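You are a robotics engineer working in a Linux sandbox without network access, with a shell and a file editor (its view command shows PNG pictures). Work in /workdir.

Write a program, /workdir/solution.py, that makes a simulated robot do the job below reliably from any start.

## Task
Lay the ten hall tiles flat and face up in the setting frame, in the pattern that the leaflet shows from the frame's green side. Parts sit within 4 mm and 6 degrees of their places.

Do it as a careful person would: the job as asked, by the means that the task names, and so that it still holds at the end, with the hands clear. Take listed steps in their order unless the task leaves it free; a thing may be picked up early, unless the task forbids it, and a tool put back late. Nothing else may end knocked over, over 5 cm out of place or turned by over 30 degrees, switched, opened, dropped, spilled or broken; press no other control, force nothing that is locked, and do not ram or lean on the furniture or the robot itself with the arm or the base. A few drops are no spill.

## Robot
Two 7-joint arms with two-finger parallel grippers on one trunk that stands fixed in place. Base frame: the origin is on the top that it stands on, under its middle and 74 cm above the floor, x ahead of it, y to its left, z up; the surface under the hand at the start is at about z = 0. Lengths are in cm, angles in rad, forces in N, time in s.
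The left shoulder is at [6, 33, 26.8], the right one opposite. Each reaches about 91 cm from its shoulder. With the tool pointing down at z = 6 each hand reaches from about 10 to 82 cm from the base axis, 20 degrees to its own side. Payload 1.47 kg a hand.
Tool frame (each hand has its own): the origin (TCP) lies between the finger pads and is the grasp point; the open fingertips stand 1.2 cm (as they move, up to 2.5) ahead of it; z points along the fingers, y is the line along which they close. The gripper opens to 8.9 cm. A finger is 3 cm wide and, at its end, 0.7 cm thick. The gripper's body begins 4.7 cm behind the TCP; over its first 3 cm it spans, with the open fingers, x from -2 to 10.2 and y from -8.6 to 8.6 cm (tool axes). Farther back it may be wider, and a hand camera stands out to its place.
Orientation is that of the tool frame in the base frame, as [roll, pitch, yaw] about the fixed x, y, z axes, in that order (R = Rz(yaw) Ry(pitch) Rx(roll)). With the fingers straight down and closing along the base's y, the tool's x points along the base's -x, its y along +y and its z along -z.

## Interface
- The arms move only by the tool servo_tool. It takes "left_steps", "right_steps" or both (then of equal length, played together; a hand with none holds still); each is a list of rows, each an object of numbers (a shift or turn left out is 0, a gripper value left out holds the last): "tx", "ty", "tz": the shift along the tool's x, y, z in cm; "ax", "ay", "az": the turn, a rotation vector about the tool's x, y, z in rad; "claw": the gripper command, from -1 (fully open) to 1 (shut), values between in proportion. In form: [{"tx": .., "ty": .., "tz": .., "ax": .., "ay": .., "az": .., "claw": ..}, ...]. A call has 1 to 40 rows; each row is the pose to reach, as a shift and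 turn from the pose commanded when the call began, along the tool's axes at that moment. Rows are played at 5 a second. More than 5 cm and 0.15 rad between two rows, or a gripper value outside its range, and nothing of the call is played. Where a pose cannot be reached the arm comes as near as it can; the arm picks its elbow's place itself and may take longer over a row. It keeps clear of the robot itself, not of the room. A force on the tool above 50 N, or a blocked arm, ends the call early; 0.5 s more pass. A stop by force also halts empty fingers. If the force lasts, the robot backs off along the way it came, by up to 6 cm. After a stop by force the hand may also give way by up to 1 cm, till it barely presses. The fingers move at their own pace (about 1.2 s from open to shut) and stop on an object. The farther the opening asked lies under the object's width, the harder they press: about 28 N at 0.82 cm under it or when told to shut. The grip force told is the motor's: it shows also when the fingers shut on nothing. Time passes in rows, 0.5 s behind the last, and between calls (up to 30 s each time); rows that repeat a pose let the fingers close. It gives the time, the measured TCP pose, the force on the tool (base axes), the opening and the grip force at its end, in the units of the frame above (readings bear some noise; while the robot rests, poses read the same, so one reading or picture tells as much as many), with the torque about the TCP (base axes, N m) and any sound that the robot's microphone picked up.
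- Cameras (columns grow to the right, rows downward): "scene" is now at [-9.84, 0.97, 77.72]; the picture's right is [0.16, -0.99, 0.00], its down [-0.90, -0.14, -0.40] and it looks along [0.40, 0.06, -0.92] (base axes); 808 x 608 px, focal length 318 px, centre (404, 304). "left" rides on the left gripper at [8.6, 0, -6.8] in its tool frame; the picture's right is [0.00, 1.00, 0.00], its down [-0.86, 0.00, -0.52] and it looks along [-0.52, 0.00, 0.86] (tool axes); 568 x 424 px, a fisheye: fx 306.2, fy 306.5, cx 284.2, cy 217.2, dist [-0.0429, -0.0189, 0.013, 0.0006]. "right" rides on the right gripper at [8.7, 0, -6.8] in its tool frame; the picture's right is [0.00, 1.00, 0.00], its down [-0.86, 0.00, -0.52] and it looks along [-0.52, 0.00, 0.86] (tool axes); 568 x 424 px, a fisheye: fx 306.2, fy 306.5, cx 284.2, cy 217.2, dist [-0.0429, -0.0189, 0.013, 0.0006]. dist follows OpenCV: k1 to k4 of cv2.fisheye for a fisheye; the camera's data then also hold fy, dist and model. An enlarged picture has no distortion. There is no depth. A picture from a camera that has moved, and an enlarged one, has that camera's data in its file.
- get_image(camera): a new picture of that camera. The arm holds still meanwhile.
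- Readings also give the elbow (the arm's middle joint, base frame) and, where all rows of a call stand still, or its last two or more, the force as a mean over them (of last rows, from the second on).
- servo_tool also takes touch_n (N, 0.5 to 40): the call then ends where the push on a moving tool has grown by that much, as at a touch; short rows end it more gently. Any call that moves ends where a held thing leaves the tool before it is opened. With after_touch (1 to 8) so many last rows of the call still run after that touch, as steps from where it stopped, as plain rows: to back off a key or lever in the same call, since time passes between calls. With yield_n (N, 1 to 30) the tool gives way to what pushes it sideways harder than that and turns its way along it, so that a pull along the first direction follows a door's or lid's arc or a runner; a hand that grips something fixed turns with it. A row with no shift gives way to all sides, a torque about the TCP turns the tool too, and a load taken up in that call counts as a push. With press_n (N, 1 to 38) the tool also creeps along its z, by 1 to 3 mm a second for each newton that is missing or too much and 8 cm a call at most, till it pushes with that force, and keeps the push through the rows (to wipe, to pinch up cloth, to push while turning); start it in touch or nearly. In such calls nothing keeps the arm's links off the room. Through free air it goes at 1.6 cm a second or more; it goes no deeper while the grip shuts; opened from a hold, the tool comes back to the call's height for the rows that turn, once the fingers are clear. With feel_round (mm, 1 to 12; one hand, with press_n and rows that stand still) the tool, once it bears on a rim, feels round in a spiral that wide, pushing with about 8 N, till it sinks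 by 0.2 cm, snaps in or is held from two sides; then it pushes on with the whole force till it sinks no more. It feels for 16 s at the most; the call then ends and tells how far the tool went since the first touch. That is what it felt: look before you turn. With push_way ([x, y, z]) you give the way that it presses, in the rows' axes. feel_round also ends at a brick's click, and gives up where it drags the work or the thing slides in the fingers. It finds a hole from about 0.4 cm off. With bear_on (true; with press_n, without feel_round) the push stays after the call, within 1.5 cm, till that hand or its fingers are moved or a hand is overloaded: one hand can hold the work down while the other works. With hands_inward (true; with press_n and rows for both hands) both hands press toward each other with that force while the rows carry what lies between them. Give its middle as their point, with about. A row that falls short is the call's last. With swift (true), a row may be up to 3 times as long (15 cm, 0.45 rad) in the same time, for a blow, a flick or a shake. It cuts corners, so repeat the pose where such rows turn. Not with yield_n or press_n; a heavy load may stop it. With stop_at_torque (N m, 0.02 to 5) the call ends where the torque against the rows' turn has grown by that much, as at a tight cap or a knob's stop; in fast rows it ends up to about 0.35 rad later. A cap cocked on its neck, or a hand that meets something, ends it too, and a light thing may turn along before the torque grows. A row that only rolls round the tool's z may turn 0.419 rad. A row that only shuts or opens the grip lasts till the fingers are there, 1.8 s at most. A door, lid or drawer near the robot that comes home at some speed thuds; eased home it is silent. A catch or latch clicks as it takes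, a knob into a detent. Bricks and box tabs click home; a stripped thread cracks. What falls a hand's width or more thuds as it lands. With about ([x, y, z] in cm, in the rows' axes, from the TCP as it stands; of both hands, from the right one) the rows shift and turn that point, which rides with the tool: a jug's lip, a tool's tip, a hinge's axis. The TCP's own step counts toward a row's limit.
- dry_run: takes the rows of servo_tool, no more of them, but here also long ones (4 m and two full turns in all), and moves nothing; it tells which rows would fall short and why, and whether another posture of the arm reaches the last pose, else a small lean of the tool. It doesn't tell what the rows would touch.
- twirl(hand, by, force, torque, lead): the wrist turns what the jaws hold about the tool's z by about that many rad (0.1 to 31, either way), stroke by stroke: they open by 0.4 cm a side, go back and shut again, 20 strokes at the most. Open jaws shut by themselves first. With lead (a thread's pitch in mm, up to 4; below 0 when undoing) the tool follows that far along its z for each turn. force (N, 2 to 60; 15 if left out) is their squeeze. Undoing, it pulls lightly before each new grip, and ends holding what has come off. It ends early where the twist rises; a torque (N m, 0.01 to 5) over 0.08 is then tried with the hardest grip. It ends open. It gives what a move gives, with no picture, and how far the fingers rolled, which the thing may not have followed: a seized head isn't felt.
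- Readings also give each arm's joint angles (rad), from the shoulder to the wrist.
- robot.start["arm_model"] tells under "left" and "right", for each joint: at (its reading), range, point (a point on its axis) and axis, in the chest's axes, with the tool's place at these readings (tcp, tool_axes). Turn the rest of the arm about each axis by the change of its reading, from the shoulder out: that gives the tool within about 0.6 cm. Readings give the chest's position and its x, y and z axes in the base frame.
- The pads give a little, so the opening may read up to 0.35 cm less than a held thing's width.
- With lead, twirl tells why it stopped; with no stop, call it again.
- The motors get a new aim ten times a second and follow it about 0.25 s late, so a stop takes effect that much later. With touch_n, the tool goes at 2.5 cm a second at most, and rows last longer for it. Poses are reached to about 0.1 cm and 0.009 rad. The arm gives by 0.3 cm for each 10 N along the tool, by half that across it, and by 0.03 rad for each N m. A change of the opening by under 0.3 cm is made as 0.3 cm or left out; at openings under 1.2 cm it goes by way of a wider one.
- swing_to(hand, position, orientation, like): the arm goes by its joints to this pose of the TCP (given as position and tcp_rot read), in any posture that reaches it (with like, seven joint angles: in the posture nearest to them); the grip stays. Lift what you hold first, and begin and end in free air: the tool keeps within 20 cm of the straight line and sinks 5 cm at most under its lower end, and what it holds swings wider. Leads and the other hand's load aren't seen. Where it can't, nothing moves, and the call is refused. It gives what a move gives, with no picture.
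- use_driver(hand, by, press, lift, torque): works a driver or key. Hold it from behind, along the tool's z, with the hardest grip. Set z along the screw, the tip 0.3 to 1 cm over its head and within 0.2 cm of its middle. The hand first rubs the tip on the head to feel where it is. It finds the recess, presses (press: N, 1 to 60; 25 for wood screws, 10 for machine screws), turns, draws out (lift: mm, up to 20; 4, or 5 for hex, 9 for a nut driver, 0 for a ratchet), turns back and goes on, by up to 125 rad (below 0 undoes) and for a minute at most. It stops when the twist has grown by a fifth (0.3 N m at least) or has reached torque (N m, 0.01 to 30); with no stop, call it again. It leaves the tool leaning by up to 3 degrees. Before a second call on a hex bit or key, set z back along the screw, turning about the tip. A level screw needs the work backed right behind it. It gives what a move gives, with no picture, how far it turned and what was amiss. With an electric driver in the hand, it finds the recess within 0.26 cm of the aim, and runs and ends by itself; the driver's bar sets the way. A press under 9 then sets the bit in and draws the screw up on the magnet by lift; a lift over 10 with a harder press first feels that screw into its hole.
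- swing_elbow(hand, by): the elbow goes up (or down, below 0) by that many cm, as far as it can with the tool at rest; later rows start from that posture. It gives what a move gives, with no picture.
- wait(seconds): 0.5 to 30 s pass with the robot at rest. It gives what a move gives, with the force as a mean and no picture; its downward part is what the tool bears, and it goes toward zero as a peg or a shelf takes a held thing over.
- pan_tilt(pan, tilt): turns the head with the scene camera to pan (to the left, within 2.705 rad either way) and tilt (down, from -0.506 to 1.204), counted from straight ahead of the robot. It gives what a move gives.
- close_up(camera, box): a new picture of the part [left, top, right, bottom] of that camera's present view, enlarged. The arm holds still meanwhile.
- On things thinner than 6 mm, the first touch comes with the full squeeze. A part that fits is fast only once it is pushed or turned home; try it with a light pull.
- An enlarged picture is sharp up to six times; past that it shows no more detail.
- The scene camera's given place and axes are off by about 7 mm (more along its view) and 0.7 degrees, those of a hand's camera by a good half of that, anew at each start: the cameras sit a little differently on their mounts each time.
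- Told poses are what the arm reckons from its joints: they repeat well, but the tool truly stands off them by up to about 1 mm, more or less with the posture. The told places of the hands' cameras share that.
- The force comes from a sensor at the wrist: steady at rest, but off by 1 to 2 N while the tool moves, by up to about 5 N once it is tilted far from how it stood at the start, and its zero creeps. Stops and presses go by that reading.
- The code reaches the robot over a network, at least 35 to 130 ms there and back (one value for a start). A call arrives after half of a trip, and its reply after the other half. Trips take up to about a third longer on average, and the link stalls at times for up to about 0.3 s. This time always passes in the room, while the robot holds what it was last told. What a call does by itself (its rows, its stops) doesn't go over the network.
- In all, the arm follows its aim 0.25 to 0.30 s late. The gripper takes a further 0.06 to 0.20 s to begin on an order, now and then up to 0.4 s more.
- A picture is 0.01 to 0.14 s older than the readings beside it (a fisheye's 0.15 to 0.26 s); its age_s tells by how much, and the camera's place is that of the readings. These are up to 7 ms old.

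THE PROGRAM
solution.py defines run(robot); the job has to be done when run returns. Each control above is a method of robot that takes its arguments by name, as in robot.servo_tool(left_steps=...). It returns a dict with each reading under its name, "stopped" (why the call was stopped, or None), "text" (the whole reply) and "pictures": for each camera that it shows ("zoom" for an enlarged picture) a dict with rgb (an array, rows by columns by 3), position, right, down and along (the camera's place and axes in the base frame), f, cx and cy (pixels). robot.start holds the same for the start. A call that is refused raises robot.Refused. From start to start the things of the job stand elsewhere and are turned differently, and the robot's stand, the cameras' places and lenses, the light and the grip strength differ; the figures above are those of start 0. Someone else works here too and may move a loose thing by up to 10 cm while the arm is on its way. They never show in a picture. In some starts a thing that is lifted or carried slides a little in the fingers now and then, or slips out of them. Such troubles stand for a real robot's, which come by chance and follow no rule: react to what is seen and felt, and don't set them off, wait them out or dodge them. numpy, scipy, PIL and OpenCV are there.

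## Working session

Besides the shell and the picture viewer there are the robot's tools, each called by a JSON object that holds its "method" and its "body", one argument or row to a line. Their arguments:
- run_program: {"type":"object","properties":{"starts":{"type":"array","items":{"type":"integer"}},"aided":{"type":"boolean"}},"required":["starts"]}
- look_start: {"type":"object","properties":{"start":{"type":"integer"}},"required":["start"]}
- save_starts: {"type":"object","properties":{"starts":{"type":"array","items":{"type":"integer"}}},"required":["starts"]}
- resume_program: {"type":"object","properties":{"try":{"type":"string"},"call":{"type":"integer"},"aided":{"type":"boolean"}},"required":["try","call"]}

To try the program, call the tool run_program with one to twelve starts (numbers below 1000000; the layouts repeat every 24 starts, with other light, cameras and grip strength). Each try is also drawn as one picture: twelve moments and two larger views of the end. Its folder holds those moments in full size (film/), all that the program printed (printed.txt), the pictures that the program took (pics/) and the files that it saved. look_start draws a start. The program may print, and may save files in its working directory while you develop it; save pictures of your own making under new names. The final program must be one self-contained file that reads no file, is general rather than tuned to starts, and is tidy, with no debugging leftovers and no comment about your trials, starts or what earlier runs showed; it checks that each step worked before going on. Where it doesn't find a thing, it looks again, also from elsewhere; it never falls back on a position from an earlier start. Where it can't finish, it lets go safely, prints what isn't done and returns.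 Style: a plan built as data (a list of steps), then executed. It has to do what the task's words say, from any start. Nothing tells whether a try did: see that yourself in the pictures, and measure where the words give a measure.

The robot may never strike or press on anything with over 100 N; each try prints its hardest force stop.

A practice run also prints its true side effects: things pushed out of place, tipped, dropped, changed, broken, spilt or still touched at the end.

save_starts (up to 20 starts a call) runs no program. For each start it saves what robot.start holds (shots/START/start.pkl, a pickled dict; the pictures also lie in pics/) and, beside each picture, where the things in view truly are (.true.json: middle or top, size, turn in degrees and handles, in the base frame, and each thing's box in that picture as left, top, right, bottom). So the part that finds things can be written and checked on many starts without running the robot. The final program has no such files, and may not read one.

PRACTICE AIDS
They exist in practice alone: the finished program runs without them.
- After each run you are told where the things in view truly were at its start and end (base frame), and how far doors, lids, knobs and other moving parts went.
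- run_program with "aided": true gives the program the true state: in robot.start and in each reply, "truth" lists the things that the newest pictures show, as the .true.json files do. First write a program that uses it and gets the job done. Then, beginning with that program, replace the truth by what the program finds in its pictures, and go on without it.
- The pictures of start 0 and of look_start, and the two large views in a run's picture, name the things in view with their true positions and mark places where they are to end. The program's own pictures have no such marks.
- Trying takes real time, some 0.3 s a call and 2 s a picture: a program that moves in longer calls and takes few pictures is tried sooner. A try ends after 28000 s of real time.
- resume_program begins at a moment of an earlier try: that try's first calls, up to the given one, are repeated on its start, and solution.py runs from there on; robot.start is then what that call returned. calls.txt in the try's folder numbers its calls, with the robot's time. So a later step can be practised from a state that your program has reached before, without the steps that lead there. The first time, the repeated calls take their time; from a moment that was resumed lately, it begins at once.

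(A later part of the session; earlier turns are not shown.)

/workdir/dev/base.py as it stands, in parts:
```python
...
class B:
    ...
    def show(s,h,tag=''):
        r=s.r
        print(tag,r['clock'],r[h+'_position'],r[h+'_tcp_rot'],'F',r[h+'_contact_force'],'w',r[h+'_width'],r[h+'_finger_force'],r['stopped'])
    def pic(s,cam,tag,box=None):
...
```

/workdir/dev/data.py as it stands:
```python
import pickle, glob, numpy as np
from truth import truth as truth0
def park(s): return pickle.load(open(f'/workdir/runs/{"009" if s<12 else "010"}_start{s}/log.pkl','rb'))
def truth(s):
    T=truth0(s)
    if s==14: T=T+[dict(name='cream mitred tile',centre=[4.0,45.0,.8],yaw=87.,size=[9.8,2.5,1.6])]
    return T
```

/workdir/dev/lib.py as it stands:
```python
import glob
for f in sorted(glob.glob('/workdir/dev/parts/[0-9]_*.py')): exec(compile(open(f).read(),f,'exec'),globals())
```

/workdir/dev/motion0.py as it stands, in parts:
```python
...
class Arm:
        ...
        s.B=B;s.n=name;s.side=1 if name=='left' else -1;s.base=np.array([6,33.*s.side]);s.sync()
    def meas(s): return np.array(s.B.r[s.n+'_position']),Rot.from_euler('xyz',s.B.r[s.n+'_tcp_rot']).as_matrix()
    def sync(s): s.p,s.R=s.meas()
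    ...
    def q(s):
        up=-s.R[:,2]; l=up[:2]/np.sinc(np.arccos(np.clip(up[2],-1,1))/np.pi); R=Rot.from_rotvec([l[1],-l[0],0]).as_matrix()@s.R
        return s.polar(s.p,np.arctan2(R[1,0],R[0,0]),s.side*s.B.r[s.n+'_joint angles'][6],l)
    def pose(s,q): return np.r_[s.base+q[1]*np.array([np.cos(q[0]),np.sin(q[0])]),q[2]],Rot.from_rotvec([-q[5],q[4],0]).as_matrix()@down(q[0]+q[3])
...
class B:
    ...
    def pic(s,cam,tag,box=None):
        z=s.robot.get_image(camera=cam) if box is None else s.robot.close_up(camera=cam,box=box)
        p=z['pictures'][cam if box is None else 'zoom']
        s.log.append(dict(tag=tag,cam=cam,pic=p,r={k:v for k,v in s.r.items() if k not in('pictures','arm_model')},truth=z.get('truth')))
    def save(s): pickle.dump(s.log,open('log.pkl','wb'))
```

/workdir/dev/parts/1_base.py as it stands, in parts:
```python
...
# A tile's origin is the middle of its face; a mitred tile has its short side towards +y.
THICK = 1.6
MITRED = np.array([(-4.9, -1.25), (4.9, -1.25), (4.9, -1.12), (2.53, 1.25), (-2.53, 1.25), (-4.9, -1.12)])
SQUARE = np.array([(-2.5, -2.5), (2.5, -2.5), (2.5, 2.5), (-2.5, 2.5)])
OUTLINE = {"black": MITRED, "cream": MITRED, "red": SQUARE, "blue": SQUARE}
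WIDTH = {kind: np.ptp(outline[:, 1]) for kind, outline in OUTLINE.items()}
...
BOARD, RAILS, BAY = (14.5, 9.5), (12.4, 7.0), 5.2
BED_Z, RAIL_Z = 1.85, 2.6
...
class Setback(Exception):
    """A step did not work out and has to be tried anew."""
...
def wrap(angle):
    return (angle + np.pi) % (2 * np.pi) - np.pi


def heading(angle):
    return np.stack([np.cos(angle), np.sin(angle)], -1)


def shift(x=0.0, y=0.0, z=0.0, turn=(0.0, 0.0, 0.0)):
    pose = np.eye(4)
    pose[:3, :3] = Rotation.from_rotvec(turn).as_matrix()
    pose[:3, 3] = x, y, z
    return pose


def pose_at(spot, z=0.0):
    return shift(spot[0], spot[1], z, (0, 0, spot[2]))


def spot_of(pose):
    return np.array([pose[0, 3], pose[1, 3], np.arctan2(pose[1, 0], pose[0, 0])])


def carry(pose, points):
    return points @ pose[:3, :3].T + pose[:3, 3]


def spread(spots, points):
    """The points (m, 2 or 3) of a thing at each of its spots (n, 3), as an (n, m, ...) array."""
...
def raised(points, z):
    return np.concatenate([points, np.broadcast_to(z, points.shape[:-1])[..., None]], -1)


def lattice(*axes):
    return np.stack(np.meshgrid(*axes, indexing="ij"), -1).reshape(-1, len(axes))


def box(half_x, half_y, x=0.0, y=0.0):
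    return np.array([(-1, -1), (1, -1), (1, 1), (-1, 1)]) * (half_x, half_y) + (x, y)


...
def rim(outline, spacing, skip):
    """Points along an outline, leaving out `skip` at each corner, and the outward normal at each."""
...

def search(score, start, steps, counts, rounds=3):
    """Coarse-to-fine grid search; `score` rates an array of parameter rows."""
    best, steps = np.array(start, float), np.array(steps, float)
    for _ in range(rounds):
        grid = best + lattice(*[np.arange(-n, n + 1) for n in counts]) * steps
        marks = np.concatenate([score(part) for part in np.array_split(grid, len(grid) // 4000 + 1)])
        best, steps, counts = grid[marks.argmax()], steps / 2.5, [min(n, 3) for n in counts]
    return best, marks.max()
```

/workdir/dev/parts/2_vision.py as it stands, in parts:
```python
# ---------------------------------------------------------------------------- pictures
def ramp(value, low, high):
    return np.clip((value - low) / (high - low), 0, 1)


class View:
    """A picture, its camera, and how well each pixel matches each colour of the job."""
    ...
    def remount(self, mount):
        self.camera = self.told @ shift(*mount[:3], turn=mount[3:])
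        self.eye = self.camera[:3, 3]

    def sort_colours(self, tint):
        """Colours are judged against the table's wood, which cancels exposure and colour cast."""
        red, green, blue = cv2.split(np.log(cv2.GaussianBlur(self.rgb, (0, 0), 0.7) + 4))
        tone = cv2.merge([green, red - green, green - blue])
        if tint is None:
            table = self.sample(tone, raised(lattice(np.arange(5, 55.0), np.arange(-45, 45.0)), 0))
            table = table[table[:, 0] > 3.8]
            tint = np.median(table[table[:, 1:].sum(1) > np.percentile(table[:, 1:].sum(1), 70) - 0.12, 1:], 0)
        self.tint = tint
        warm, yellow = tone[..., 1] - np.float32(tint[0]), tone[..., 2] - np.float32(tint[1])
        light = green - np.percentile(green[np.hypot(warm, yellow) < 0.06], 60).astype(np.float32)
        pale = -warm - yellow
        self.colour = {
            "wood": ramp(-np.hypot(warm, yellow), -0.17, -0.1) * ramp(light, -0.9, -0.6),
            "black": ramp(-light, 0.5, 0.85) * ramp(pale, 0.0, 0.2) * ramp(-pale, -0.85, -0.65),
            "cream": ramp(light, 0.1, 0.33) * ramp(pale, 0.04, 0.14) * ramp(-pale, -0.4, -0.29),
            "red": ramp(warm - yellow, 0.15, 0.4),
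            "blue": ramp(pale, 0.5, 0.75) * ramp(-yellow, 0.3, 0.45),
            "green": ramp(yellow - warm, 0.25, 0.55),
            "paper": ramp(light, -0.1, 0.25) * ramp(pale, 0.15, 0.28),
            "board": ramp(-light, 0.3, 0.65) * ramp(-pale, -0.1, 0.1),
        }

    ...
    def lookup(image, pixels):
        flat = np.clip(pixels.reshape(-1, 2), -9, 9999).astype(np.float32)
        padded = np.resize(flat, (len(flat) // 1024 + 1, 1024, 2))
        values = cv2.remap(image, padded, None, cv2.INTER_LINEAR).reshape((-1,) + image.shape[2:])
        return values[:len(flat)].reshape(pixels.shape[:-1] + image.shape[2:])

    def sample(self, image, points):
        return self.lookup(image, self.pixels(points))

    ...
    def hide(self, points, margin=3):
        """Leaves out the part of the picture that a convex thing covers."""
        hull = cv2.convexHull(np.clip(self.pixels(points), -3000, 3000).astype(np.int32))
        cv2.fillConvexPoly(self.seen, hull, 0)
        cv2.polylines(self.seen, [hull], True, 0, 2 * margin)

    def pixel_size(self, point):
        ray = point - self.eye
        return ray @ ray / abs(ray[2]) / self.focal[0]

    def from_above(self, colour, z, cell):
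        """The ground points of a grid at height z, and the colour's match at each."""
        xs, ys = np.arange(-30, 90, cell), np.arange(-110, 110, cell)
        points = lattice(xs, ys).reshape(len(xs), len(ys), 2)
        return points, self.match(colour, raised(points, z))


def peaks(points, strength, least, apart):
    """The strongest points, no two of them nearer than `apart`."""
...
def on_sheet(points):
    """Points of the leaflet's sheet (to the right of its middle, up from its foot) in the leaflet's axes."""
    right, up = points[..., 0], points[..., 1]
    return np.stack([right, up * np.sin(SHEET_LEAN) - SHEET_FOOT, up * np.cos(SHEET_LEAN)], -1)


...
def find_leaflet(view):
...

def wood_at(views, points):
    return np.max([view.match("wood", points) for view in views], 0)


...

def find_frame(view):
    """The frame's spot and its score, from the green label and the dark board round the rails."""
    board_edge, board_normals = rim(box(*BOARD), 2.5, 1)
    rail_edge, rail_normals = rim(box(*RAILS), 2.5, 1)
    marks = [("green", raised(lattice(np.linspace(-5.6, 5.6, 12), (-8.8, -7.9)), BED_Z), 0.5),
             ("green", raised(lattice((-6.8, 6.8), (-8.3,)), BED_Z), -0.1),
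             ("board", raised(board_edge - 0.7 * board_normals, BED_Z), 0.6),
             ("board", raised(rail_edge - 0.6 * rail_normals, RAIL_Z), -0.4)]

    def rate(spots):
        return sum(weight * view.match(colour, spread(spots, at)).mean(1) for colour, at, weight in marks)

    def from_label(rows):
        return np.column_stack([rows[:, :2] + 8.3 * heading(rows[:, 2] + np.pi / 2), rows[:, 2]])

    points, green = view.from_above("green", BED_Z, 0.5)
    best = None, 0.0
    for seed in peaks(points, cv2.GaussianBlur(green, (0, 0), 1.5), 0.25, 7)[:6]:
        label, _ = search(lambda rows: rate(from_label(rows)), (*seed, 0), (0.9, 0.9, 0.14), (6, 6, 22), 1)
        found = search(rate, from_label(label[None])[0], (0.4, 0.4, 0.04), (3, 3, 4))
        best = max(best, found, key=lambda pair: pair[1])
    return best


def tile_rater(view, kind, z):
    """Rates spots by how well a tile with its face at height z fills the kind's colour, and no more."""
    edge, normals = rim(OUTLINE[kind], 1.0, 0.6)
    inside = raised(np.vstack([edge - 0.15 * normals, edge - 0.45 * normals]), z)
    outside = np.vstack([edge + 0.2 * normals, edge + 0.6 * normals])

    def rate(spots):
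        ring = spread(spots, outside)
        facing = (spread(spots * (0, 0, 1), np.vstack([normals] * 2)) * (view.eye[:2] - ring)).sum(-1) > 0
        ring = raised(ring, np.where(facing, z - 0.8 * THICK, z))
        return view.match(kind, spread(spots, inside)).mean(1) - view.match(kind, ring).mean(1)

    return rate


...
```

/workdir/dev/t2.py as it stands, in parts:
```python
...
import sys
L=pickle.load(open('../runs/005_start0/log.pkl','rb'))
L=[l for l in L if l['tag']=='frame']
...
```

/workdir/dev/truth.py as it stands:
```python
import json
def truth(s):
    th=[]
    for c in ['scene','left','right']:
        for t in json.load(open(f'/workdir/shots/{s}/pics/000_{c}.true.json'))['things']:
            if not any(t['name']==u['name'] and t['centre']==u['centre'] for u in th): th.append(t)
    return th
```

```bash
cd /workdir/dev; python3 - <<'EOF'
p='parts/2_vision.py'; s=open(p).read()
a=s.index('def find_frame'); b=s.index('def tile_rater')
s=s[:a]+'''def frame_rater(view):
    """Rates spots of the frame by its green label and by the dark board round its rails."""
    board_edge, board_normals = rim(box(*BOARD), 2.5, 1)
    rail_edge, rail_normals = rim(box(*RAILS), 2.5, 1)
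    marks = [("green", raised(lattice(np.linspace(-5.6, 5.6, 12), (-8.8, -7.9)), BED_Z), 0.5),
             ("green", raised(lattice((-6.8, 6.8), (-8.3,)), BED_Z), -0.1),
             ("board", raised(board_edge - 0.7 * board_normals, BED_Z), 0.4),
             ("board", raised(rail_edge + 0.3 * rail_normals, RAIL_Z), 0.2),
             ("board", raised(rail_edge - 0.3 * rail_normals, RAIL_Z), -0.4)]
    return lambda spots: sum(weight * view.match(colour, spread(spots, at)).mean(1) for colour, at, weight in marks)


def find_frame(view):
    """The frame's spot, wherever it is in the picture, and the score of the match."""
    def from_label(rows):
        return np.column_stack([rows[:, :2] + 8.3 * heading(rows[:, 2] + np.pi / 2), rows[:, 2]])

    rate = frame_rater(view)
    points, green = view.from_above("green", BED_Z, 0.5)
    best = None, 0.0
    for seed in peaks(points, cv2.GaussianBlur(green, (0, 0), 1.5), 0.25, 7)[:6]:
        label, _ = search(lambda rows: rate(from_label(rows)), (*seed, 0), (0.9, 0.9, 0.14), (6, 6, 22), 1)
        found = search(rate, from_label(label[None])[0], (0.4, 0.4, 0.04), (3, 3, 4))
        best = max(best, found, key=lambda pair: pair[1])
    return best


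'''+s[b:]
s=s.replace('''    def sort_colours(self, tint):''','''    def hide_gripper(self, tool, opening):
        for side in (1, -1):
            inner = side * opening / 2
            for half_x, thick, back, front in ((1.5, 0.8, -1.5, 0), (1.7, 1.9, -5, -1.3), (2, 5, -9, -4.5)):
                corners = lattice((-half_x, half_x), (inner, inner + side * thick), (back, front))
                self.hide(carry(tool, corners + (0, 0, tip_ahead(opening))))
        self.seen[int(self.centre[1] + 0.55 * self.focal[1]):] = 0

    def sort_colours(self, tint):''')
s+='''# ---------------------------------------------------------------------------- measuring by edges
Match = namedtuple("Match", "pixels normals good")


def snap(view, signal, points, normals, reach):
    """For each point of an edge, the pixel within reach where the signal falls most steeply outwards."""
    pixels = view.pixels(points)
    along = view.pixels(points + 0.05 * np.cross(normals, (0, 0, 1))) - pixels
    along /= np.linalg.norm(along, axis=1, keepdims=True) + 1e-12
    across = along[:, ::-1] * (-1, 1)
    across *= np.sign(((view.pixels(points + 0.05 * normals) - pixels) * across).sum(1, keepdims=True))
    steps = np.arange(-reach - 2, reach + 2.01, 0.25)
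    line = pixels[:, None] + steps[:, None] * across[:, None]
    profile = np.mean([view.lookup(signal, line + side * along[:, None]) for side in range(-2, 3)], 0)
    fall = -4 * np.gradient(cv2.GaussianBlur(profile, (0, 1), 2.5), axis=1)
    rows, top = np.arange(len(points)), fall[:, 8:-8].argmax(1) + 8
    before, peak, after = fall[rows, top - 1], fall[rows, top], fall[rows, top + 1]
    offset = steps[top] + 0.125 * (before - after) / np.minimum(before - 2 * peak + after, -1e-6)
    good = (peak > 4) & (peak >= np.maximum(before, after)) & (view.lookup(view.seen, line).min(1) > 0.99)
    return Match(pixels + offset[:, None] * across, across, good)


def misfit(view, points, match):
    return ((view.pixels(points) - match.pixels) * match.normals).sum(1)[match.good]


def adjust(residuals, values, prior, leeway, scale):
    """Robust least squares: pixel residuals far beyond `scale` count little; `leeway` is the prior's spread."""
    values, stiffness = np.array(values, float), 1 / np.square(leeway)
    for _ in range(5):
        now = residuals(values)
        slopes = np.column_stack([(residuals(values + 1e-4 * axis) - now) / 1e-4 for axis in np.eye(len(values))])
        weighted = slopes.T / (1 + (now / scale) ** 2)
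        values -= np.linalg.solve(weighted @ slopes + np.diag(stiffness), weighted @ now + stiffness * (values - prior))
    return values


def frame_edges():
    """Points on the outer edges of the rails and on the label's, their normals, and which are the label's."""
    rails, rail_normals = rim(box(*RAILS), 0.35, 0.5)
    label, label_normals = rim(box(6.0, 0.9, 0, -8.2), 0.35, 0.4)
    shown = (label_normals[:, 1] < 0.5) & (label[:, 1] < -7.9)
    points = np.vstack([raised(rails, RAIL_Z), raised(label[shown], BED_Z)])
    return points, raised(np.vstack([rail_normals, label_normals[shown]]), 0), np.arange(len(points)) >= len(rails)


FRAME_POINTS, FRAME_NORMALS, ON_LABEL = frame_edges()
MOUNT_LEEWAY = np.array([0.6, 0.6, 0.6, 0.01, 0.01, 0.01])


def match_frame(view, spot, reach):
    points, normals = spread(spot, FRAME_POINTS)[0], spread(spot * (0, 0, 1), FRAME_NORMALS)[0]
    wood = snap(view, view.rgb[..., 0], points, normals, reach)
    label = snap(view, view.rgb[..., 1] - view.rgb[..., 0], points, normals, reach)
    steep = view.eye[2] - RAIL_Z > 0.5 * np.linalg.norm(points[:, :2] - view.eye[:2], axis=1)
    return Match(np.where(ON_LABEL[:, None], label.pixels, wood.pixels), wood.normals,
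                 np.where(ON_LABEL, label.good, wood.good) & steep)


def frame_support(view, spot, match):
    """How many edge points bear out the frame's spot, in the direction that has fewer."""
    close = np.abs(misfit(view, spread(spot, FRAME_POINTS)[0], match)) < 0.8
    return np.abs(FRAME_NORMALS[match.good][close, :2]).sum(0).min()


def fit_frame(view, spot):
    """The frame's spot near a rough one, or None where its edges are not there."""
    for reach in (9, 4, 2):
        match = match_frame(view, spot, reach)
        spot = adjust(lambda at: misfit(view, spread(at, FRAME_POINTS)[0], match), spot, spot, (1, 1, 0.1), reach / 4)
    return spot if frame_support(view, spot, match) >= 15 else None


def fit_mount(views, spot, frame_leeway):
    """How a camera sits on its mount, from its views of the frame: (mount, frame's spot, share that fits)."""
    leeway = np.r_[MOUNT_LEEWAY, frame_leeway]

    def residuals(values, pairs):
        for view, _ in pairs:
            view.remount(values[:6])
        return np.concatenate([misfit(view, spread(values[6:], FRAME_POINTS)[0], match) for view, match in pairs])

    pairs = []
    for view in views:
        view.remount(np.zeros(6))
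        rough, _ = search(frame_rater(view), spot, (0.5, 0.5, 0.03), (6, 6, 3))
        values = prior = np.r_[np.zeros(6), rough]
        for reach in np.array([0.5, 0.25, 0.1]) / view.pixel_size(np.array([*spot[:2], RAIL_Z])):
            pair = view, match_frame(view, values[6:], np.ceil(reach) + 1)
            values = adjust(lambda at: residuals(at, [pair]), values, prior, np.r_[MOUNT_LEEWAY, 1, 1, 0.1], reach / 3)
        pairs.append(pair)
    values = prior = np.r_[np.zeros(6), spot]
    for scale in (20, 3, 0.6):
        values = adjust(lambda at: residuals(at, pairs), values, prior, leeway, scale)
    share = min((np.abs(residuals(values, [pair])) < 1).sum() / (pair[1].good.sum() + 10) for pair in pairs)
    return values[:6], values[6:], share


def tile_signal(view, kind):
    """An image that is higher on a tile of this kind than round it."""
    red, green, blue = cv2.split(view.rgb)
    return {"black": -40 * np.log(red + 10), "cream": green, "red": red - green, "blue": blue - red}[kind]


def silhouette(view, kind, pose):
    """Points round a tile as the camera sees it (tile axes), and their normals."""
    edge, normals = rim(OUTLINE[kind], 0.2, 0.3)
    facing = ((carry(np.linalg.inv(pose), view.eye)[:2] - edge) * normals).sum(1) > 0
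    return raised(edge, np.where(facing, -GLAZED_SIDE, 0)), raised(normals, 0)


def fit_held_tile(view, kind, tool, held):
    """The pose in the tool's axes of a tile near `held`, and the share of its outline that bears it out."""
    def slid(values):
        return shift(*values[:3], turn=(0, *values[3:])) @ held

    signal = tile_signal(view, kind)
    points, normals = silhouette(view, kind, tool @ held)
    values = np.zeros(5)
    for reach in (10, 5, 2):
        pose = tool @ slid(values)
        match = snap(view, signal, carry(pose, points), normals @ pose[:3, :3].T, reach)
        values = adjust(lambda at: misfit(view, carry(tool @ slid(at), points), match),
                        values, 0, (0.3, 0.05, 0.1, 0.02, 0.005), reach / 3)
    errors = misfit(view, carry(tool @ slid(values), points), match)
    return slid(values), (np.abs(errors) < 1).sum() / (view.sample(view.seen, carry(pose, points)).sum() + 1)


'''
open(p,'w').write(s)
p='parts/1_base.py'; s=open(p).read()
s=s.replace("THICK = 1.6\n","THICK, GLAZED_SIDE = 1.6, 1.25\n")
s=s.replace('''def search(score''','''def tip_ahead(opening):
    """How far the fingertips stand ahead of the tool's origin."""
    return np.interp(opening, (0, 2.4, 3.1, 4.4, 5.8, 7.4, 8.9), (2.44, 2.53, 2.49, 2.38, 2.17, 1.8, 1.24))


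def search(score''')
open(p,'w').write(s)
EOF
cat > t7.py <<'EOF'
from lib import *
from data import *
import time
np.set_printoptions(precision=3,suppress=True,linewidth=160)
def tool(l): 
    T=shift(*l['r'][l['cam']+'_position']); T[:3,:3]=Rotation.from_euler('xyz',l['r'][l['cam']+'_tcp_rot']).as_matrix(); return T
def mk(l,tint,m=np.zeros(6)):
    v=View(l['pic'],tint,m); v.hide_gripper(tool(l),l['r'][l['cam']+'_width']); return v
tint=View(park(0)[2]['pic']).tint
L=[l for l in pickle.load(open('../runs/005_start0/log.pkl','rb')) if l['tag']=='frame']
V=[mk(l,tint) for l in L]
print([ (np.round(tool(l)[2,3]),np.round(spot_of(tool(l))[2],1)) for l in L].__repr__().replace('np.float64',''))
s0=np.array([34.6,0.2,np.radians(-90)])
for ids in (range(16),[0,1,2,3],[4,5,6,7],[8,9,10,11],[12,13,14,15],[0,2],[0,1,2]):
    t=time.time(); m,sp,sh=fit_mount([V[i] for i in ids],s0,(2,2,.1)); print(m[:3],np.degrees(m[3:]),sp[:2],np.degrees(sp[2]).round(2),round(sh,2),'%.1fs'%(time.time()-t))
m,sp,sh=fit_mount(V[:16],s0,(2,2,.1))
F=[]
for v in V: v.remount(m); f=fit_frame(v,sp+(.2,-.2,.01)); F.append(f-sp if f is not None else [9,9,9])
print(np.array(F).T*[[1],[1],[57.3]])
vs=View(park(0)[0]['pic']); ms,_,sh=fit_mount([vs],sp,(.02,.02,.001)); vs.remount(ms); print('scene',ms,sh,find_leaflet(vs))
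L=pickle.load(open('../runs/006_start0/log.pkl','rb')); ims=[]
for i in (4,5,13,14):
    l=L[i]; v=mk(l,tint,m); k=l['tag'].split()[0]; T=tool(l)
    t=[t for t in l['truth'] if t['name'].startswith(k) and t['centre'][2]>2][0]
    true=np.linalg.inv(T)@pose_at((*t['centre'][:2],np.radians(t['yaw'])),t['centre'][2]+.8)
    h0=shift(0,0,tip_ahead(WIDTH[k])-.7,(np.pi,0,0))
    h,sh=fit_held_tile(v,k,T,h0); print(k,true[:3,3],h[:3,3],Rotation.from_matrix((h@np.linalg.inv(h0))[:3,:3]).as_rotvec(),sh)
    im=cv2.resize((v.rgb*(.6+.4*v.seen[...,None])).astype(np.uint8),None,fx=2,fy=2)
    for p in v.pixels(carry(T@h,silhouette(v,k,T@h)[0])): cv2.circle(im,tuple((p*2+.5).round().astype(int)),1,(0,255,0))
    ims.append(im[250:,330:810])
cv2.imwrite('v.png',np.hstack(ims)[...,::-1])
EOF
python3 t7.py
```

```text
[((14.0), (-3.1)), ((9.0), (-3.1)), ((20.0), (3.1)), ((12.0), (-3.1)), ((12.0), (3.1)), ((16.0), (3.1)), ((16.0), (1.6)), ((9.0), (1.6)), ((16.0), (1.6)), ((16.0), (0.1)), ((10.0), (0.1)), ((16.0), (-1.6)), ((9.0), (-1.6)), ((16.0), (-1.6)), ((16.0), (0.1)), ((16.0), (1.6)), ((16.0), (3.1))]
[ 0.141  0.088 -0.508] [ 0.162 -0.224 -0.198] [33.769  0.59 ] -89.07 0.51 1.0s
[ 0.354  0.067 -0.525] [ 0.249 -0.252 -0.211] [33.72   0.795] -89.06 0.9 0.2s
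[ 0.36   0.07  -0.535] [ 0.104 -0.695  0.16 ] [33.811  0.582] -89.58 0.79 0.2s
[ 0.14   0.206 -0.49 ] [ 0.324 -0.28  -0.04 ] [33.756  0.588] -89.23 0.89 0.2s
[ 0.087  0.124 -0.497] [ 0.206 -0.011 -0.542] [33.754  0.611] -88.69 0.94 0.2s
[-0.007  0.194 -0.521] [ 0.474 -0.199 -0.522] [33.729  0.445] -88.71 0.96 0.1s
[ 0.257  0.101 -0.51 ] [ 0.262 -0.144 -0.455] [33.743  0.739] -88.8 0.92 0.2s
[[-0.018  0.013  0.027  0.029  0.037  0.021 -0.001 -0.092 -0.012  0.076  0.056 -0.029 -0.039  0.003  0.014 -0.026 -0.046]
 [ 0.03   0.015 -0.017 -0.006  0.003 -0.05   0.013 -0.022  0.014 -0.009 -0.024 -0.012  0.054 -0.005  0.022  0.049 -0.013]
 [ 0.021 -0.072  0.019  0.097  0.105 -0.04  -0.002  0.063 -0.001  0.022  0.009 -0.016 -0.041 -0.055  0.054 -0.02   0.016]]
scene [-0.011  0.232  0.466 -0.002 -0.004 -0.005] 0.9576271186440678 [63.06  -2.3   -1.671]
cream [-0.027 -0.006  1.86 ] [-0.016  0.027  1.812] [ 0.    -0.    -0.001] 0.9278223318938926
cream [0.045 0.041 1.81 ] [-0.005  0.022  1.786] [ 0.    -0.004 -0.001] 0.9198776758409786
red [0.084 0.004 1.54 ] [ 0.056 -0.     1.586] [ 0.    -0.001 -0.002] 0.9370596094364831
red [ 0.04  -0.038  1.521] [ 0.176 -0.016  1.515] [ 0.    -0.021 -0.002] 0.9622641509433962
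```

View /workdir/dev/v.png

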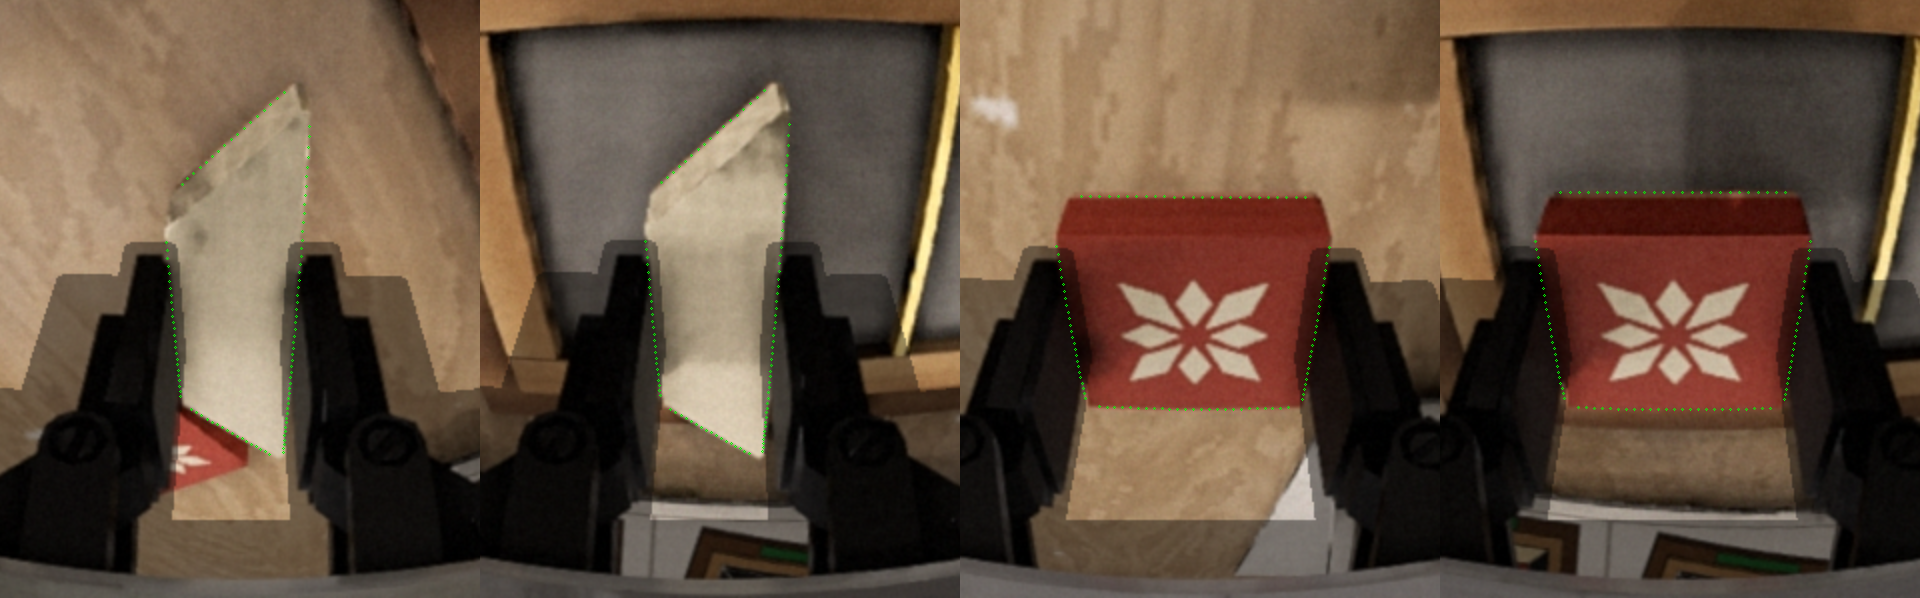

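```bash
cd /workdir/dev; cat > t8.py <<'EOF'
exec(open('t7.py').read().split("L=[l for")[0])
m=np.r_[0.141,0.088,-0.508,np.radians([0.162,-0.224,-0.198])]
L=pickle.load(open('../runs/006_start0/log.pkl','rb')); l=L[13]; v=mk(l,tint,m); T=tool(l)
h,sh=fit_held_tile(v,'red',T,shift(0,0,1.58,(np.pi,0,0)))
xs=np.arange(-2.8,2.801,.01); P=raised(lattice(xs,xs),0).reshape(len(xs),len(xs),3)
im=v.sample(v.rgb,carry(T@h,P))
g=im[...,1]; g=np.mean([np.rot90(a,k) for a in (g,g.T) for k in range(4)],0)
mask=((g>(g[200:360,200:360].min()+g[200:360,200:360].max())/2)&(abs(P[...,:2]).max(-1)<2.2)).astype(np.uint8)
for c in cv2.findContours(mask,cv2.RETR_LIST,cv2.CHAIN_APPROX_NONE)[0][:8]:
    print((cv2.approxPolyDP(c,6,True)[:,0]*.01-2.8).round(2).tolist())
mm=(im[...,1]>120)&(abs(P[...,:2]).max(-1)<2.2); print(P[mm].mean(0))
cv2.imwrite('v.png',np.hstack([im[...,::-1],cv2.merge([g]*3)]))
EOF
python3 t8.py
```

```text
[[0.0, 0.36], [-0.33, 0.89], [-0.03, 1.43], [0.09, 1.37], [0.33, 0.93]]
[[0.28, 0.28], [0.61, 1.09], [1.34, 1.37], [1.38, 1.29], [1.11, 0.63]]
[[-0.28, 0.28], [-1.09, 0.61], [-1.37, 1.34], [-1.29, 1.38], [-0.63, 1.11]]
[[0.37, -0.03], [0.42, 0.08], [0.89, 0.33], [1.43, 0.03], [1.37, -0.09], [0.93, -0.33]]
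[[-1.43, -0.03], [-1.37, 0.09], [-0.93, 0.33], [-0.36, 0.0], [-0.89, -0.33]]
[[1.37, -1.34], [1.29, -1.38], [0.63, -1.11], [0.28, -0.28], [1.09, -0.61]]
[[-1.34, -1.37], [-1.38, -1.29], [-1.11, -0.63], [-0.28, -0.28], [-0.61, -1.09]]
[[0.03, -1.43], [-0.09, -1.37], [-0.33, -0.93], [0.0, -0.36], [0.33, -0.89]]
[-0.079 -0.043  0.   ][ WARN:0@0.491] global loadsave.cpp:1063 imwrite_ Unsupported depth image for selected encoder is fallbacked to CV_8U.
```

View /workdir/dev/v.png

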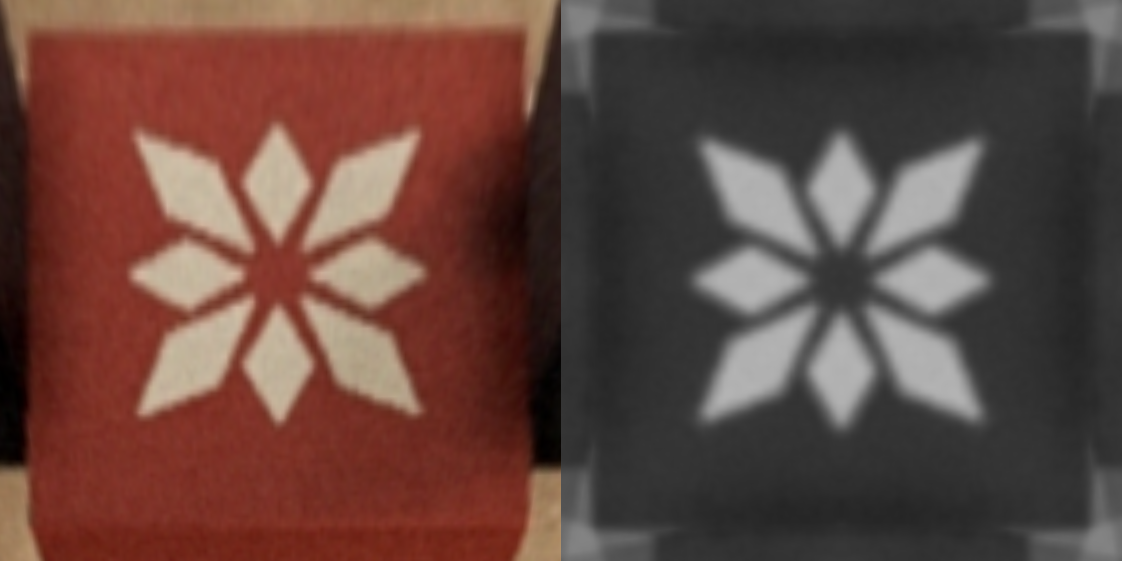

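```bash
cd /workdir/dev; python3 - <<'EOF'
p='parts/2_vision.py'; s=open(p).read()
a=s.index('def silhouette')
s=s[:a]+'''def petal_edges():
    """Points round the petals of the printed flower, and normals that point into the petals."""
    points, normals = [], []
    for k in range(8):
        middle, tip = (1.2, 2.1) if k % 2 else (0.9, 1.5)
        petal = spread(np.array([0, 0, k * np.pi / 4]), np.array([(0.3, 0), (middle, -0.35), (tip, 0), (middle, 0.35)]))
        edge, outward = rim(petal[0], 0.2, 0.2)
        points.append(raised(edge, 0.04))
        normals.append(raised(-outward, 0))
    return np.vstack(points), np.vstack(normals)


def glaze_edges(view, kind, pose):
    """Where the camera sees a tile's colour end (tile axes): points, and normals that point off the colour."""
    edge, normals = rim(OUTLINE[kind], 0.2, 0.3)
    facing = ((carry(np.linalg.inv(pose), view.eye)[:2] - edge) * normals).sum(1) > 0
    points, normals = raised(edge, np.where(facing, -GLAZED_SIDE, 0)), raised(normals, 0)
    if OUTLINE[kind] is MITRED:
        return points, normals
    petals, petal_normals = petal_edges()
    return np.vstack([points[~facing], petals]), np.vstack([normals[~facing], petal_normals])


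def fit_held_tile(view, kind, tool, held):
    """The pose in the tool's axes of a tile near `held`, and the share of its edges that bear it out."""
    def slid(values):
        return shift(*held[:3, 3] + values[:3], turn=(0, *values[3:])) @ shift(*-held[:3, 3]) @ held

    signal = tile_signal(view, kind)
    points, normals = glaze_edges(view, kind, tool @ held)
    shown = view.sample(view.seen, carry(tool @ held, points)) > 0.99
    points, normals = points[shown], normals[shown]

    def rate(rows):
        turns = Rotation.from_rotvec(rows[:, 2:] * (0, 1, 0)).as_matrix() @ held[:3, :3]
        middles = held[:3, 3] + rows[:, :2] @ np.array([(1, 0, 0), (0, 0, 1)])
        inner, outer = (view.sample(signal, carry(tool, (points + step * normals) @ turns.swapaxes(1, 2)
                                                  + middles[:, None])) for step in (-0.1, 0.1))
        return np.tanh((inner - outer) / 25).mean(1) - 0.05 * np.abs(rows) @ (1, 2, 4)

    (x, z, pitch), _ = search(rate, (0, 0, 0), (0.12, 0.12, 0.05), (12, 5, 6), 2)
    values = prior = np.array([x, 0, z, pitch, 0])
    for reach in (4, 2):
        pose = tool @ slid(values)
        match = snap(view, signal, carry(pose, points), normals @ pose[:3, :3].T, reach)
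        values = adjust(lambda at: misfit(view, carry(tool @ slid(at), points), match),
                        values, prior, (0.3, 0.12, 0.15, 0.03, 0.012), reach / 3)
    return slid(values), (np.abs(misfit(view, carry(tool @ slid(values), points), match)) < 1).sum() / len(points)


'''
a=s.index('def wood_at')
s=s[:a]+'''def read_pattern(view, leaflet):
    """The kind of tile for each slot, from the leaflet's view from above; None where that is unclear."""
    def colours(spots, points):
        return view.sample(view.rgb, carry(pose_at(leaflet), on_sheet(spread(spots, PANEL_SCALE * points)))) + 4

    edge, normals = rim(box(*BOARD), 1.5, 1)

    def rate(spots):
        return np.log(colours(spots, edge + 0.6 * normals) / colours(spots, edge - 0.6 * normals)).mean((1, 2))

    panel, contrast = search(rate, (*PANEL_MIDDLE, 0), (0.2, 0.2, 0.03), (10, 10, 1))
    label = lattice(np.linspace(-5.5, 5.5, 12), (-8.2,))
    panel = max((panel, panel + (0, 0, np.pi)), key=lambda at: (colours(at, label) @ (-1, 1, 0)).mean())
    patch = {"middle": rim(box(1.9, 1.9), 0.5, 0.1)[0], "side": lattice(np.linspace(-2, 2, 9), (-0.4, 0, 0.4))}
    tones = {slot: np.log(np.median(colours(panel, spread(spot, patch.get(slot[1], patch["side"]))[0])[0], 0))
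             for slot, spot in SLOTS.items()}
    sides = sorted((slot for slot in SLOTS if slot[1] != "middle"), key=lambda slot: tones[slot].mean())
    middles = sorted((slot for slot in SLOTS if slot[1] == "middle"), key=lambda slot: tones[slot] @ (1, 0, -1))
    apart = min((tones[sides[4]] - tones[sides[3]]).mean(), (tones[middles[1]] - tones[middles[0]]) @ (1, 0, -1))
    if contrast < 0.5 or apart < 0.4:
        return None
    return dict(zip(sides + middles, ["black"] * 4 + ["cream"] * 4 + ["blue", "red"]))


'''+s[a:]
s=s.replace('''        light = green - np.percentile(green[np.hypot(warm, yellow) < 0.06], 60).astype(np.float32)''','''        woodiness = np.hypot(warm, yellow)
        light = green - np.float32(np.percentile(green[woodiness <= max(0.06, woodiness.min())], 60))''').replace('ramp(-np.hypot(warm, yellow), -0.17','ramp(-woodiness, -0.17')
open(p,'w').write(s)
EOF
cat > parts/3_motion.py <<'EOF'
# ---------------------------------------------------------------------------- the robot and the room
FULL_OPENING = 8.88
SHOULDER_Z, UPPER_ARM, FOREARM = 26.8, 29.8, 35.1
WRIST_BEHIND, WRIST_ASIDE = 24.7, 7.6
WRIST_RANGE, ROLL_LIMIT = (12.0, 64.7), 3.2
BASE_RADIUS, POST_RADIUS = 6.3, 6.0
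ROW_SHIFT, ROW_TURN = 3.5, 0.13
DOWN = shift(turn=(np.pi, 0, 0))

# The hand as balls (x, y, z, radius) in the tool's axes: fingers, knuckles, body, wrist, camera.
HAND = np.array([(0, 2.5, 0.5, 1.8), (0, -2.5, 0.5, 1.8), (0, 3.8, -3, 2.2), (0, -3.8, -3, 2.2),
                 (0, 5, -6.5, 2.6), (0, -5, -6.5, 2.6), (0, 2.5, -10, 3.8), (0, -2.5, -10, 3.8),
                 (0, 0, -15, 4.6), (0, 0, -20, 4.6), (0, 0, -25, 5), (8.8, 0, -8, 3), (6, 0, -12, 2.8)])
POST = np.array([(0, 0, z, POST_RADIUS) for z in range(0, 30, 4)]
                + [(-2 - 0.18 * (z - 28), 0, z, 3.5) for z in range(30, 84, 4)])


def ball_gaps(balls, others):
    apart = np.linalg.norm(balls[..., None, :3] - others[:, :3], axis=-1) - balls[..., None, 3] - others[:, 3]
    return apart.min((-1, -2))


class Room:
    """What the arms have to keep clear of by themselves: the leaflet, the tub and the walls."""

    def __init__(self):
        self.leaflet = self.tub = None
        self.table = []

    def clearance(self, balls):
        """The least distance of each set of balls (n, m, 4) from the room."""
        points, apart = balls[..., :3], [np.full(balls.shape[:-1], 99.0)]
        if self.leaflet is not None:
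            x, y, z = np.moveaxis(carry(np.linalg.inv(pose_at(self.leaflet)), points), -1, 0)
            front = z * np.sin(SHEET_LEAN) - (y + SHEET_FOOT) * np.cos(SHEET_LEAN)
            across = np.max([front, y - SHEET_FOOT, z - SHEET_LENGTH * np.cos(SHEET_LEAN) - 0.5], 0)
            apart.append(np.hypot(np.maximum(across, 0), np.maximum(np.abs(x) - SHEET_WIDTH / 2, 0)))
        if self.tub is not None:
            aside = np.linalg.norm(points[..., :2] - self.tub, axis=-1) - TUB_RADIUS - 1
            apart.append(np.hypot(np.maximum(aside, 0), np.maximum(points[..., 2] - TUB_HEIGHT, 0)))
        for (normal, offset), beyond in zip(self.table, (0, 12, 12)):
            apart.append(offset + beyond - points[..., :2] @ normal)
        return (np.min(apart, 0) - balls[..., 3]).min(-1)


class Arm:
    """One arm. A posture is (bearing, radius, height, roll, lean x, lean y) of the tool about the arm's base."""

    def __init__(self, robot, readings, name, room):
        self.robot, self.readings, self.name, self.room = robot, readings, name, room
        self.side = 1 if name == "left" else -1
        self.base = np.add(readings["arm_model"][name]["point"][0][:2], readings["chest position"][:2])
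        self.parked = np.array([-0.4 * self.side, 22, 56, 0, 0, 0])
        self.other = None
        self.aim = self.tool
        self.mount, self.tint, self.calibrated = np.zeros(6), None, False
        self.load = self.held = None

    @property
    def tool(self):
        pose = shift(*self.readings[self.name + "_position"])
        pose[:3, :3] = Rotation.from_euler("xyz", self.readings[self.name + "_tcp_rot"]).as_matrix()
        return pose

    @property
    def opening(self):
        return self.readings[self.name + "_width"]

    @property
    def force(self):
        return np.array(self.readings[self.name + "_contact_force"])

    @property
    def posture(self):
        return self.posture_of(self.aim, self.side * self.readings[self.name + "_joint angles"][6])

    def posture_of(self, pose, roll_near=0.0):
        up = -pose[:3, 2]
        lean = up[:2] / np.sinc(np.arccos(np.clip(up[2], -1, 1)) / np.pi)
        yaw = spot_of(shift(turn=(lean[1], -lean[0], 0)) @ pose)[2]
        out = pose[:2, 3] - self.base
        bearing = np.arctan2(out[1], out[0])
        return np.array([bearing, np.hypot(*out), pose[2, 3], roll_near + wrap(yaw - bearing - roll_near), *lean])

    def poses_of(self, postures):
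        bearing, radius, height, roll, lean_x, lean_y = np.atleast_2d(postures).T
        poses = np.tile(np.eye(4), (len(roll), 1, 1))
        turn = (Rotation.from_rotvec(np.column_stack([-lean_y, lean_x, 0 * roll]))
                * Rotation.from_rotvec(np.outer(bearing + roll, (0, 0, 1))))
        poses[:, :3, :3] = turn.as_matrix() @ DOWN[:3, :3]
        poses[:, :3, 3] = raised(self.base + radius[:, None] * heading(bearing), height)
        return poses

    def body(self, poses):
        """For each tool pose, the balls of the hand, those of the links, and the wrist's reach from the shoulder."""
        hand = np.tile(HAND, (len(poses), 1, 1))
        hand[..., :3] = HAND[:, :3] @ poses[:, :3, :3].swapaxes(1, 2) + poses[:, None, :3, 3]
        shoulder, along = np.array([*self.base, SHOULDER_Z]), poses[:, :3, 2]
        flange = poses[:, :3, 3] - WRIST_BEHIND * along
        outward = (flange - shoulder) * (1, 1, 0)
        outward /= np.linalg.norm(outward, axis=1, keepdims=True) + 1e-9
        aside = outward - along * (outward * along).sum(1, keepdims=True)
        wrist = flange - WRIST_ASIDE * aside / np.linalg.norm(aside, axis=1, keepdims=True)
        far, high = ((wrist - shoulder) * outward).sum(1), wrist[:, 2] - SHOULDER_Z
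        reach = np.linalg.norm(wrist - shoulder, axis=1) * np.sign(far)
        bend = (UPPER_ARM ** 2 + reach ** 2 - FOREARM ** 2) / (2 * UPPER_ARM * np.abs(reach) + 1e-9)
        rise = (np.arctan2(high, far) + np.arccos(np.clip(bend, -1, 1)))[:, None]
        elbow = shoulder + UPPER_ARM * (outward * np.cos(rise) + np.sin(rise) * (0, 0, 1))
        links = [raised(wrist + share * (elbow - wrist), 5.5 + 4 * share) for share in np.linspace(0, 1, 6)]
        links += [raised(shoulder + share * (elbow - shoulder), 8.0) for share in (0.35, 0.7)]
        return hand, np.stack(links, 1), reach

    def column(self):
        return np.array([(*self.base, z, BASE_RADIUS) for z in range(0, 20, 4)] + [(*self.base, SHOULDER_Z, 9.0)])

    def margins(self, poses, other_posture=None):
        """For each tool pose, the room left to the things round the robot, and to its own body and reach."""
        hand, links, reach = self.body(poses)
        other = self.other.body(self.other.poses_of(self.other.parked if other_posture is None else other_posture))
        whole = np.concatenate([hand, links], 1)
        fixed = np.vstack([POST, self.other.column(), other[0][0], other[1][0] - (0, 0, 0, 3)])
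        own = np.min([ball_gaps(hand, np.vstack([fixed, self.column()])), ball_gaps(links[:, :3], fixed) + 1,
                      8 * (reach - WRIST_RANGE[0]), 8 * (WRIST_RANGE[1] - reach)], 0)
        return self.room.clearance(whole), own

    def suits(self, poses):
        """Whether the arm is likely to reach each pose, and safely."""
        room, own = self.margins(np.asarray(poses))
        return (room > 1.0) & (own > 0.0)

    # ------------------------------------------------------------------------ paths
    @staticmethod
    def rows_between(start, end):
        change = end - start
        length = np.linalg.norm([change[0] * max(start[1], end[1]), change[1], change[2]])
        turn = np.hypot(change[0] + change[3], np.hypot(change[4], change[5]))
        return max(length / ROW_SHIFT, turn / ROW_TURN)

    def sweep(self, corners):
        """The tool poses of the rows that lead through these postures."""
        legs = [np.linspace(a, b, int(self.rows_between(a, b)) + 2)[1:] for a, b in zip(corners, corners[1:])]
        return self.poses_of(np.vstack(legs))

    def line(self, end, step=2.0, start=None):
        """The tool poses of the rows that lead straight to a pose."""
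        start = self.aim if start is None else start
        change = np.linalg.inv(start) @ end
        turn = Rotation.from_matrix(change[:3, :3]).as_rotvec()
        count = int(max(np.linalg.norm(change[:3, 3]) / step, np.linalg.norm(turn) / ROW_TURN)) + 1
        return [start @ shift(*share * change[:3, 3], turn=share * turn) for share in np.arange(1, count + 1) / count]

    def detours(self, start, goal):
        """Lists of postures from start to goal, the shortest first."""
        low, random = min(start[2], goal[2]), np.random.default_rng(0)
        ways = [[start, goal]]
        for radius, height in itertools.product((23, 30, 38, 48), (0, 16, 24, 38)):
            out, back = start.copy(), goal.copy()
            out[1:3] = back[1:3] = radius, max(height, low)
            ways += [[start, *vias, goal] for vias in ([(out + back) / 2], [out], [back], [out, back])]
        for count in (1, 2) * 120:
            vias = [start + share * (goal - start) for share in np.sort(random.uniform(0, 1, count))]
            for via in vias:
                via += random.normal(0, (0.25, 8, 8, 0.7, 0, 0))
                via[1:4] = np.clip(via[1:4], (21, low, -3), (70, 56, 3))
                via[4:] *= random.uniform(0.3, 1)
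            ways.append([start, *vias, goal])
        return sorted(ways, key=lambda way: sum(self.rows_between(a, b) + 0.3 * abs(a[2] - b[2]) + 1
                                                for a, b in zip(way, way[1:])))

    def route(self, pose, then=()):
        """Rows to a pose that keep clear of everything, with the poses `then` in reach afterwards; or None."""
        start, goal = self.posture, self.posture_of(pose)
        goals = [goal + (0, 0, 0, turn, 0, 0) for turn in (0, -2 * np.pi, 2 * np.pi) if abs(goal[3] + turn) < ROLL_LIMIT]
        other = self.other.posture
        room_at_ends, own_at_ends = np.min(self.margins(np.array([self.aim, pose]), other), 1)
        for goal in sorted(goals, key=lambda goal: abs(goal[3] - start[3]) + 3 * abs(goal[3])):
            for wanted in (3.0, 0.5):
                asked = 0
                for way in self.detours(start, goal):
                    poses = self.sweep(way)
                    room, own = self.margins(poses, other)
                    if room.min() > min(wanted + 1, room_at_ends - 0.3) and own.min() > min(wanted, own_at_ends - 0.3):
                        if self.in_reach([*poses[::-max(2, len(poses) // 28 + 1)][::-1], *then]):
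                            return poses
                        asked += 1
                        if asked == 2:
                            break
        return None

    # ------------------------------------------------------------------------ moves
    def rows(self, poses, opening=None):
        rows = []
        for change in np.linalg.inv(self.aim) @ np.asarray(poses):
            values = np.r_[change[:3, 3], Rotation.from_matrix(change[:3, :3]).as_rotvec()].tolist()
            rows.append(dict(zip(("tx", "ty", "tz", "ax", "ay", "az"), values)))
            if opening is not None:
                rows[-1]["claw"] = float(np.clip(1 - 2 * opening / FULL_OPENING, -1, 1))
        return {self.name + "_steps": rows}

    def in_reach(self, poses):
        try:
            return self.robot.dry_run(**self.rows(poses))["text"].startswith("every row is in reach")
        except self.robot.Refused:
            return False

    def follow(self, poses, opening=None, touch=None):
        """Plays the rows; tells whether the tool got to their end."""
        for first in range(0, len(poses), 40):
            part = poses[first:first + 40]
            guard = {} if touch is None else {"touch_n": touch}
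            self.readings.update(self.robot.servo_tool(**self.rows(part, opening), **guard))
            off = np.linalg.inv(part[-1]) @ self.tool
            if (self.readings["stopped"] or np.linalg.norm(off[:3, 3]) > 0.6
                    or Rotation.from_matrix(off[:3, :3]).magnitude() > 0.05):
                self.aim = self.tool
                return False
            self.aim = part[-1]
        return True

    def move(self, pose, opening=None, step=2.0):
        if not self.follow(self.line(pose, step), opening):
            raise Setback(f"the {self.name} arm fell short of its aim")

    def feel(self, pose, touch=4.0, step=0.4):
        """Goes gently to a pose; tells whether it got there without touching anything."""
        return self.follow(self.line(pose, step), touch=touch)

    def grip(self, opening):
        self.follow([self.aim] * 2, opening)

    def look(self):
        picture = self.robot.get_image(camera=self.name)["pictures"][self.name]
        view = View(picture, self.tint, self.mount)
        view.hide_gripper(self.tool, self.opening)
        self.tint = view.tint
        return view


EOF
sed -e 's/h,sh=fit_held_tile(v,k,T,h0)/t0=time.time(); h,sh=fit_held_tile(v,k,T,shift(.5,0,-.2,(0,.05,0))@h0); print(round(time.time()-t0,2),end=" ")/; s/silhouette(/glaze_edges(/' t7.py > t9.py; python3 t9.py | tail -4
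```

```text
0.08 cream [-0.027 -0.006  1.86 ] [0.042 0.018 1.674] [ 0.     0.024 -0.005] 0.8627450980392157
0.04 cream [0.045 0.041 1.81 ] [0.051 0.012 1.645] [ 0.     0.021 -0.005] 0.8846153846153846
0.15 red [0.084 0.004 1.54 ] [0.133 0.026 1.487] [ 0.     0.01  -0.008] 0.9745222929936306
0.11 red [ 0.04  -0.038  1.521] [0.133 0.005 1.471] [ 0.     0.006 -0.005] 0.9745222929936306
```

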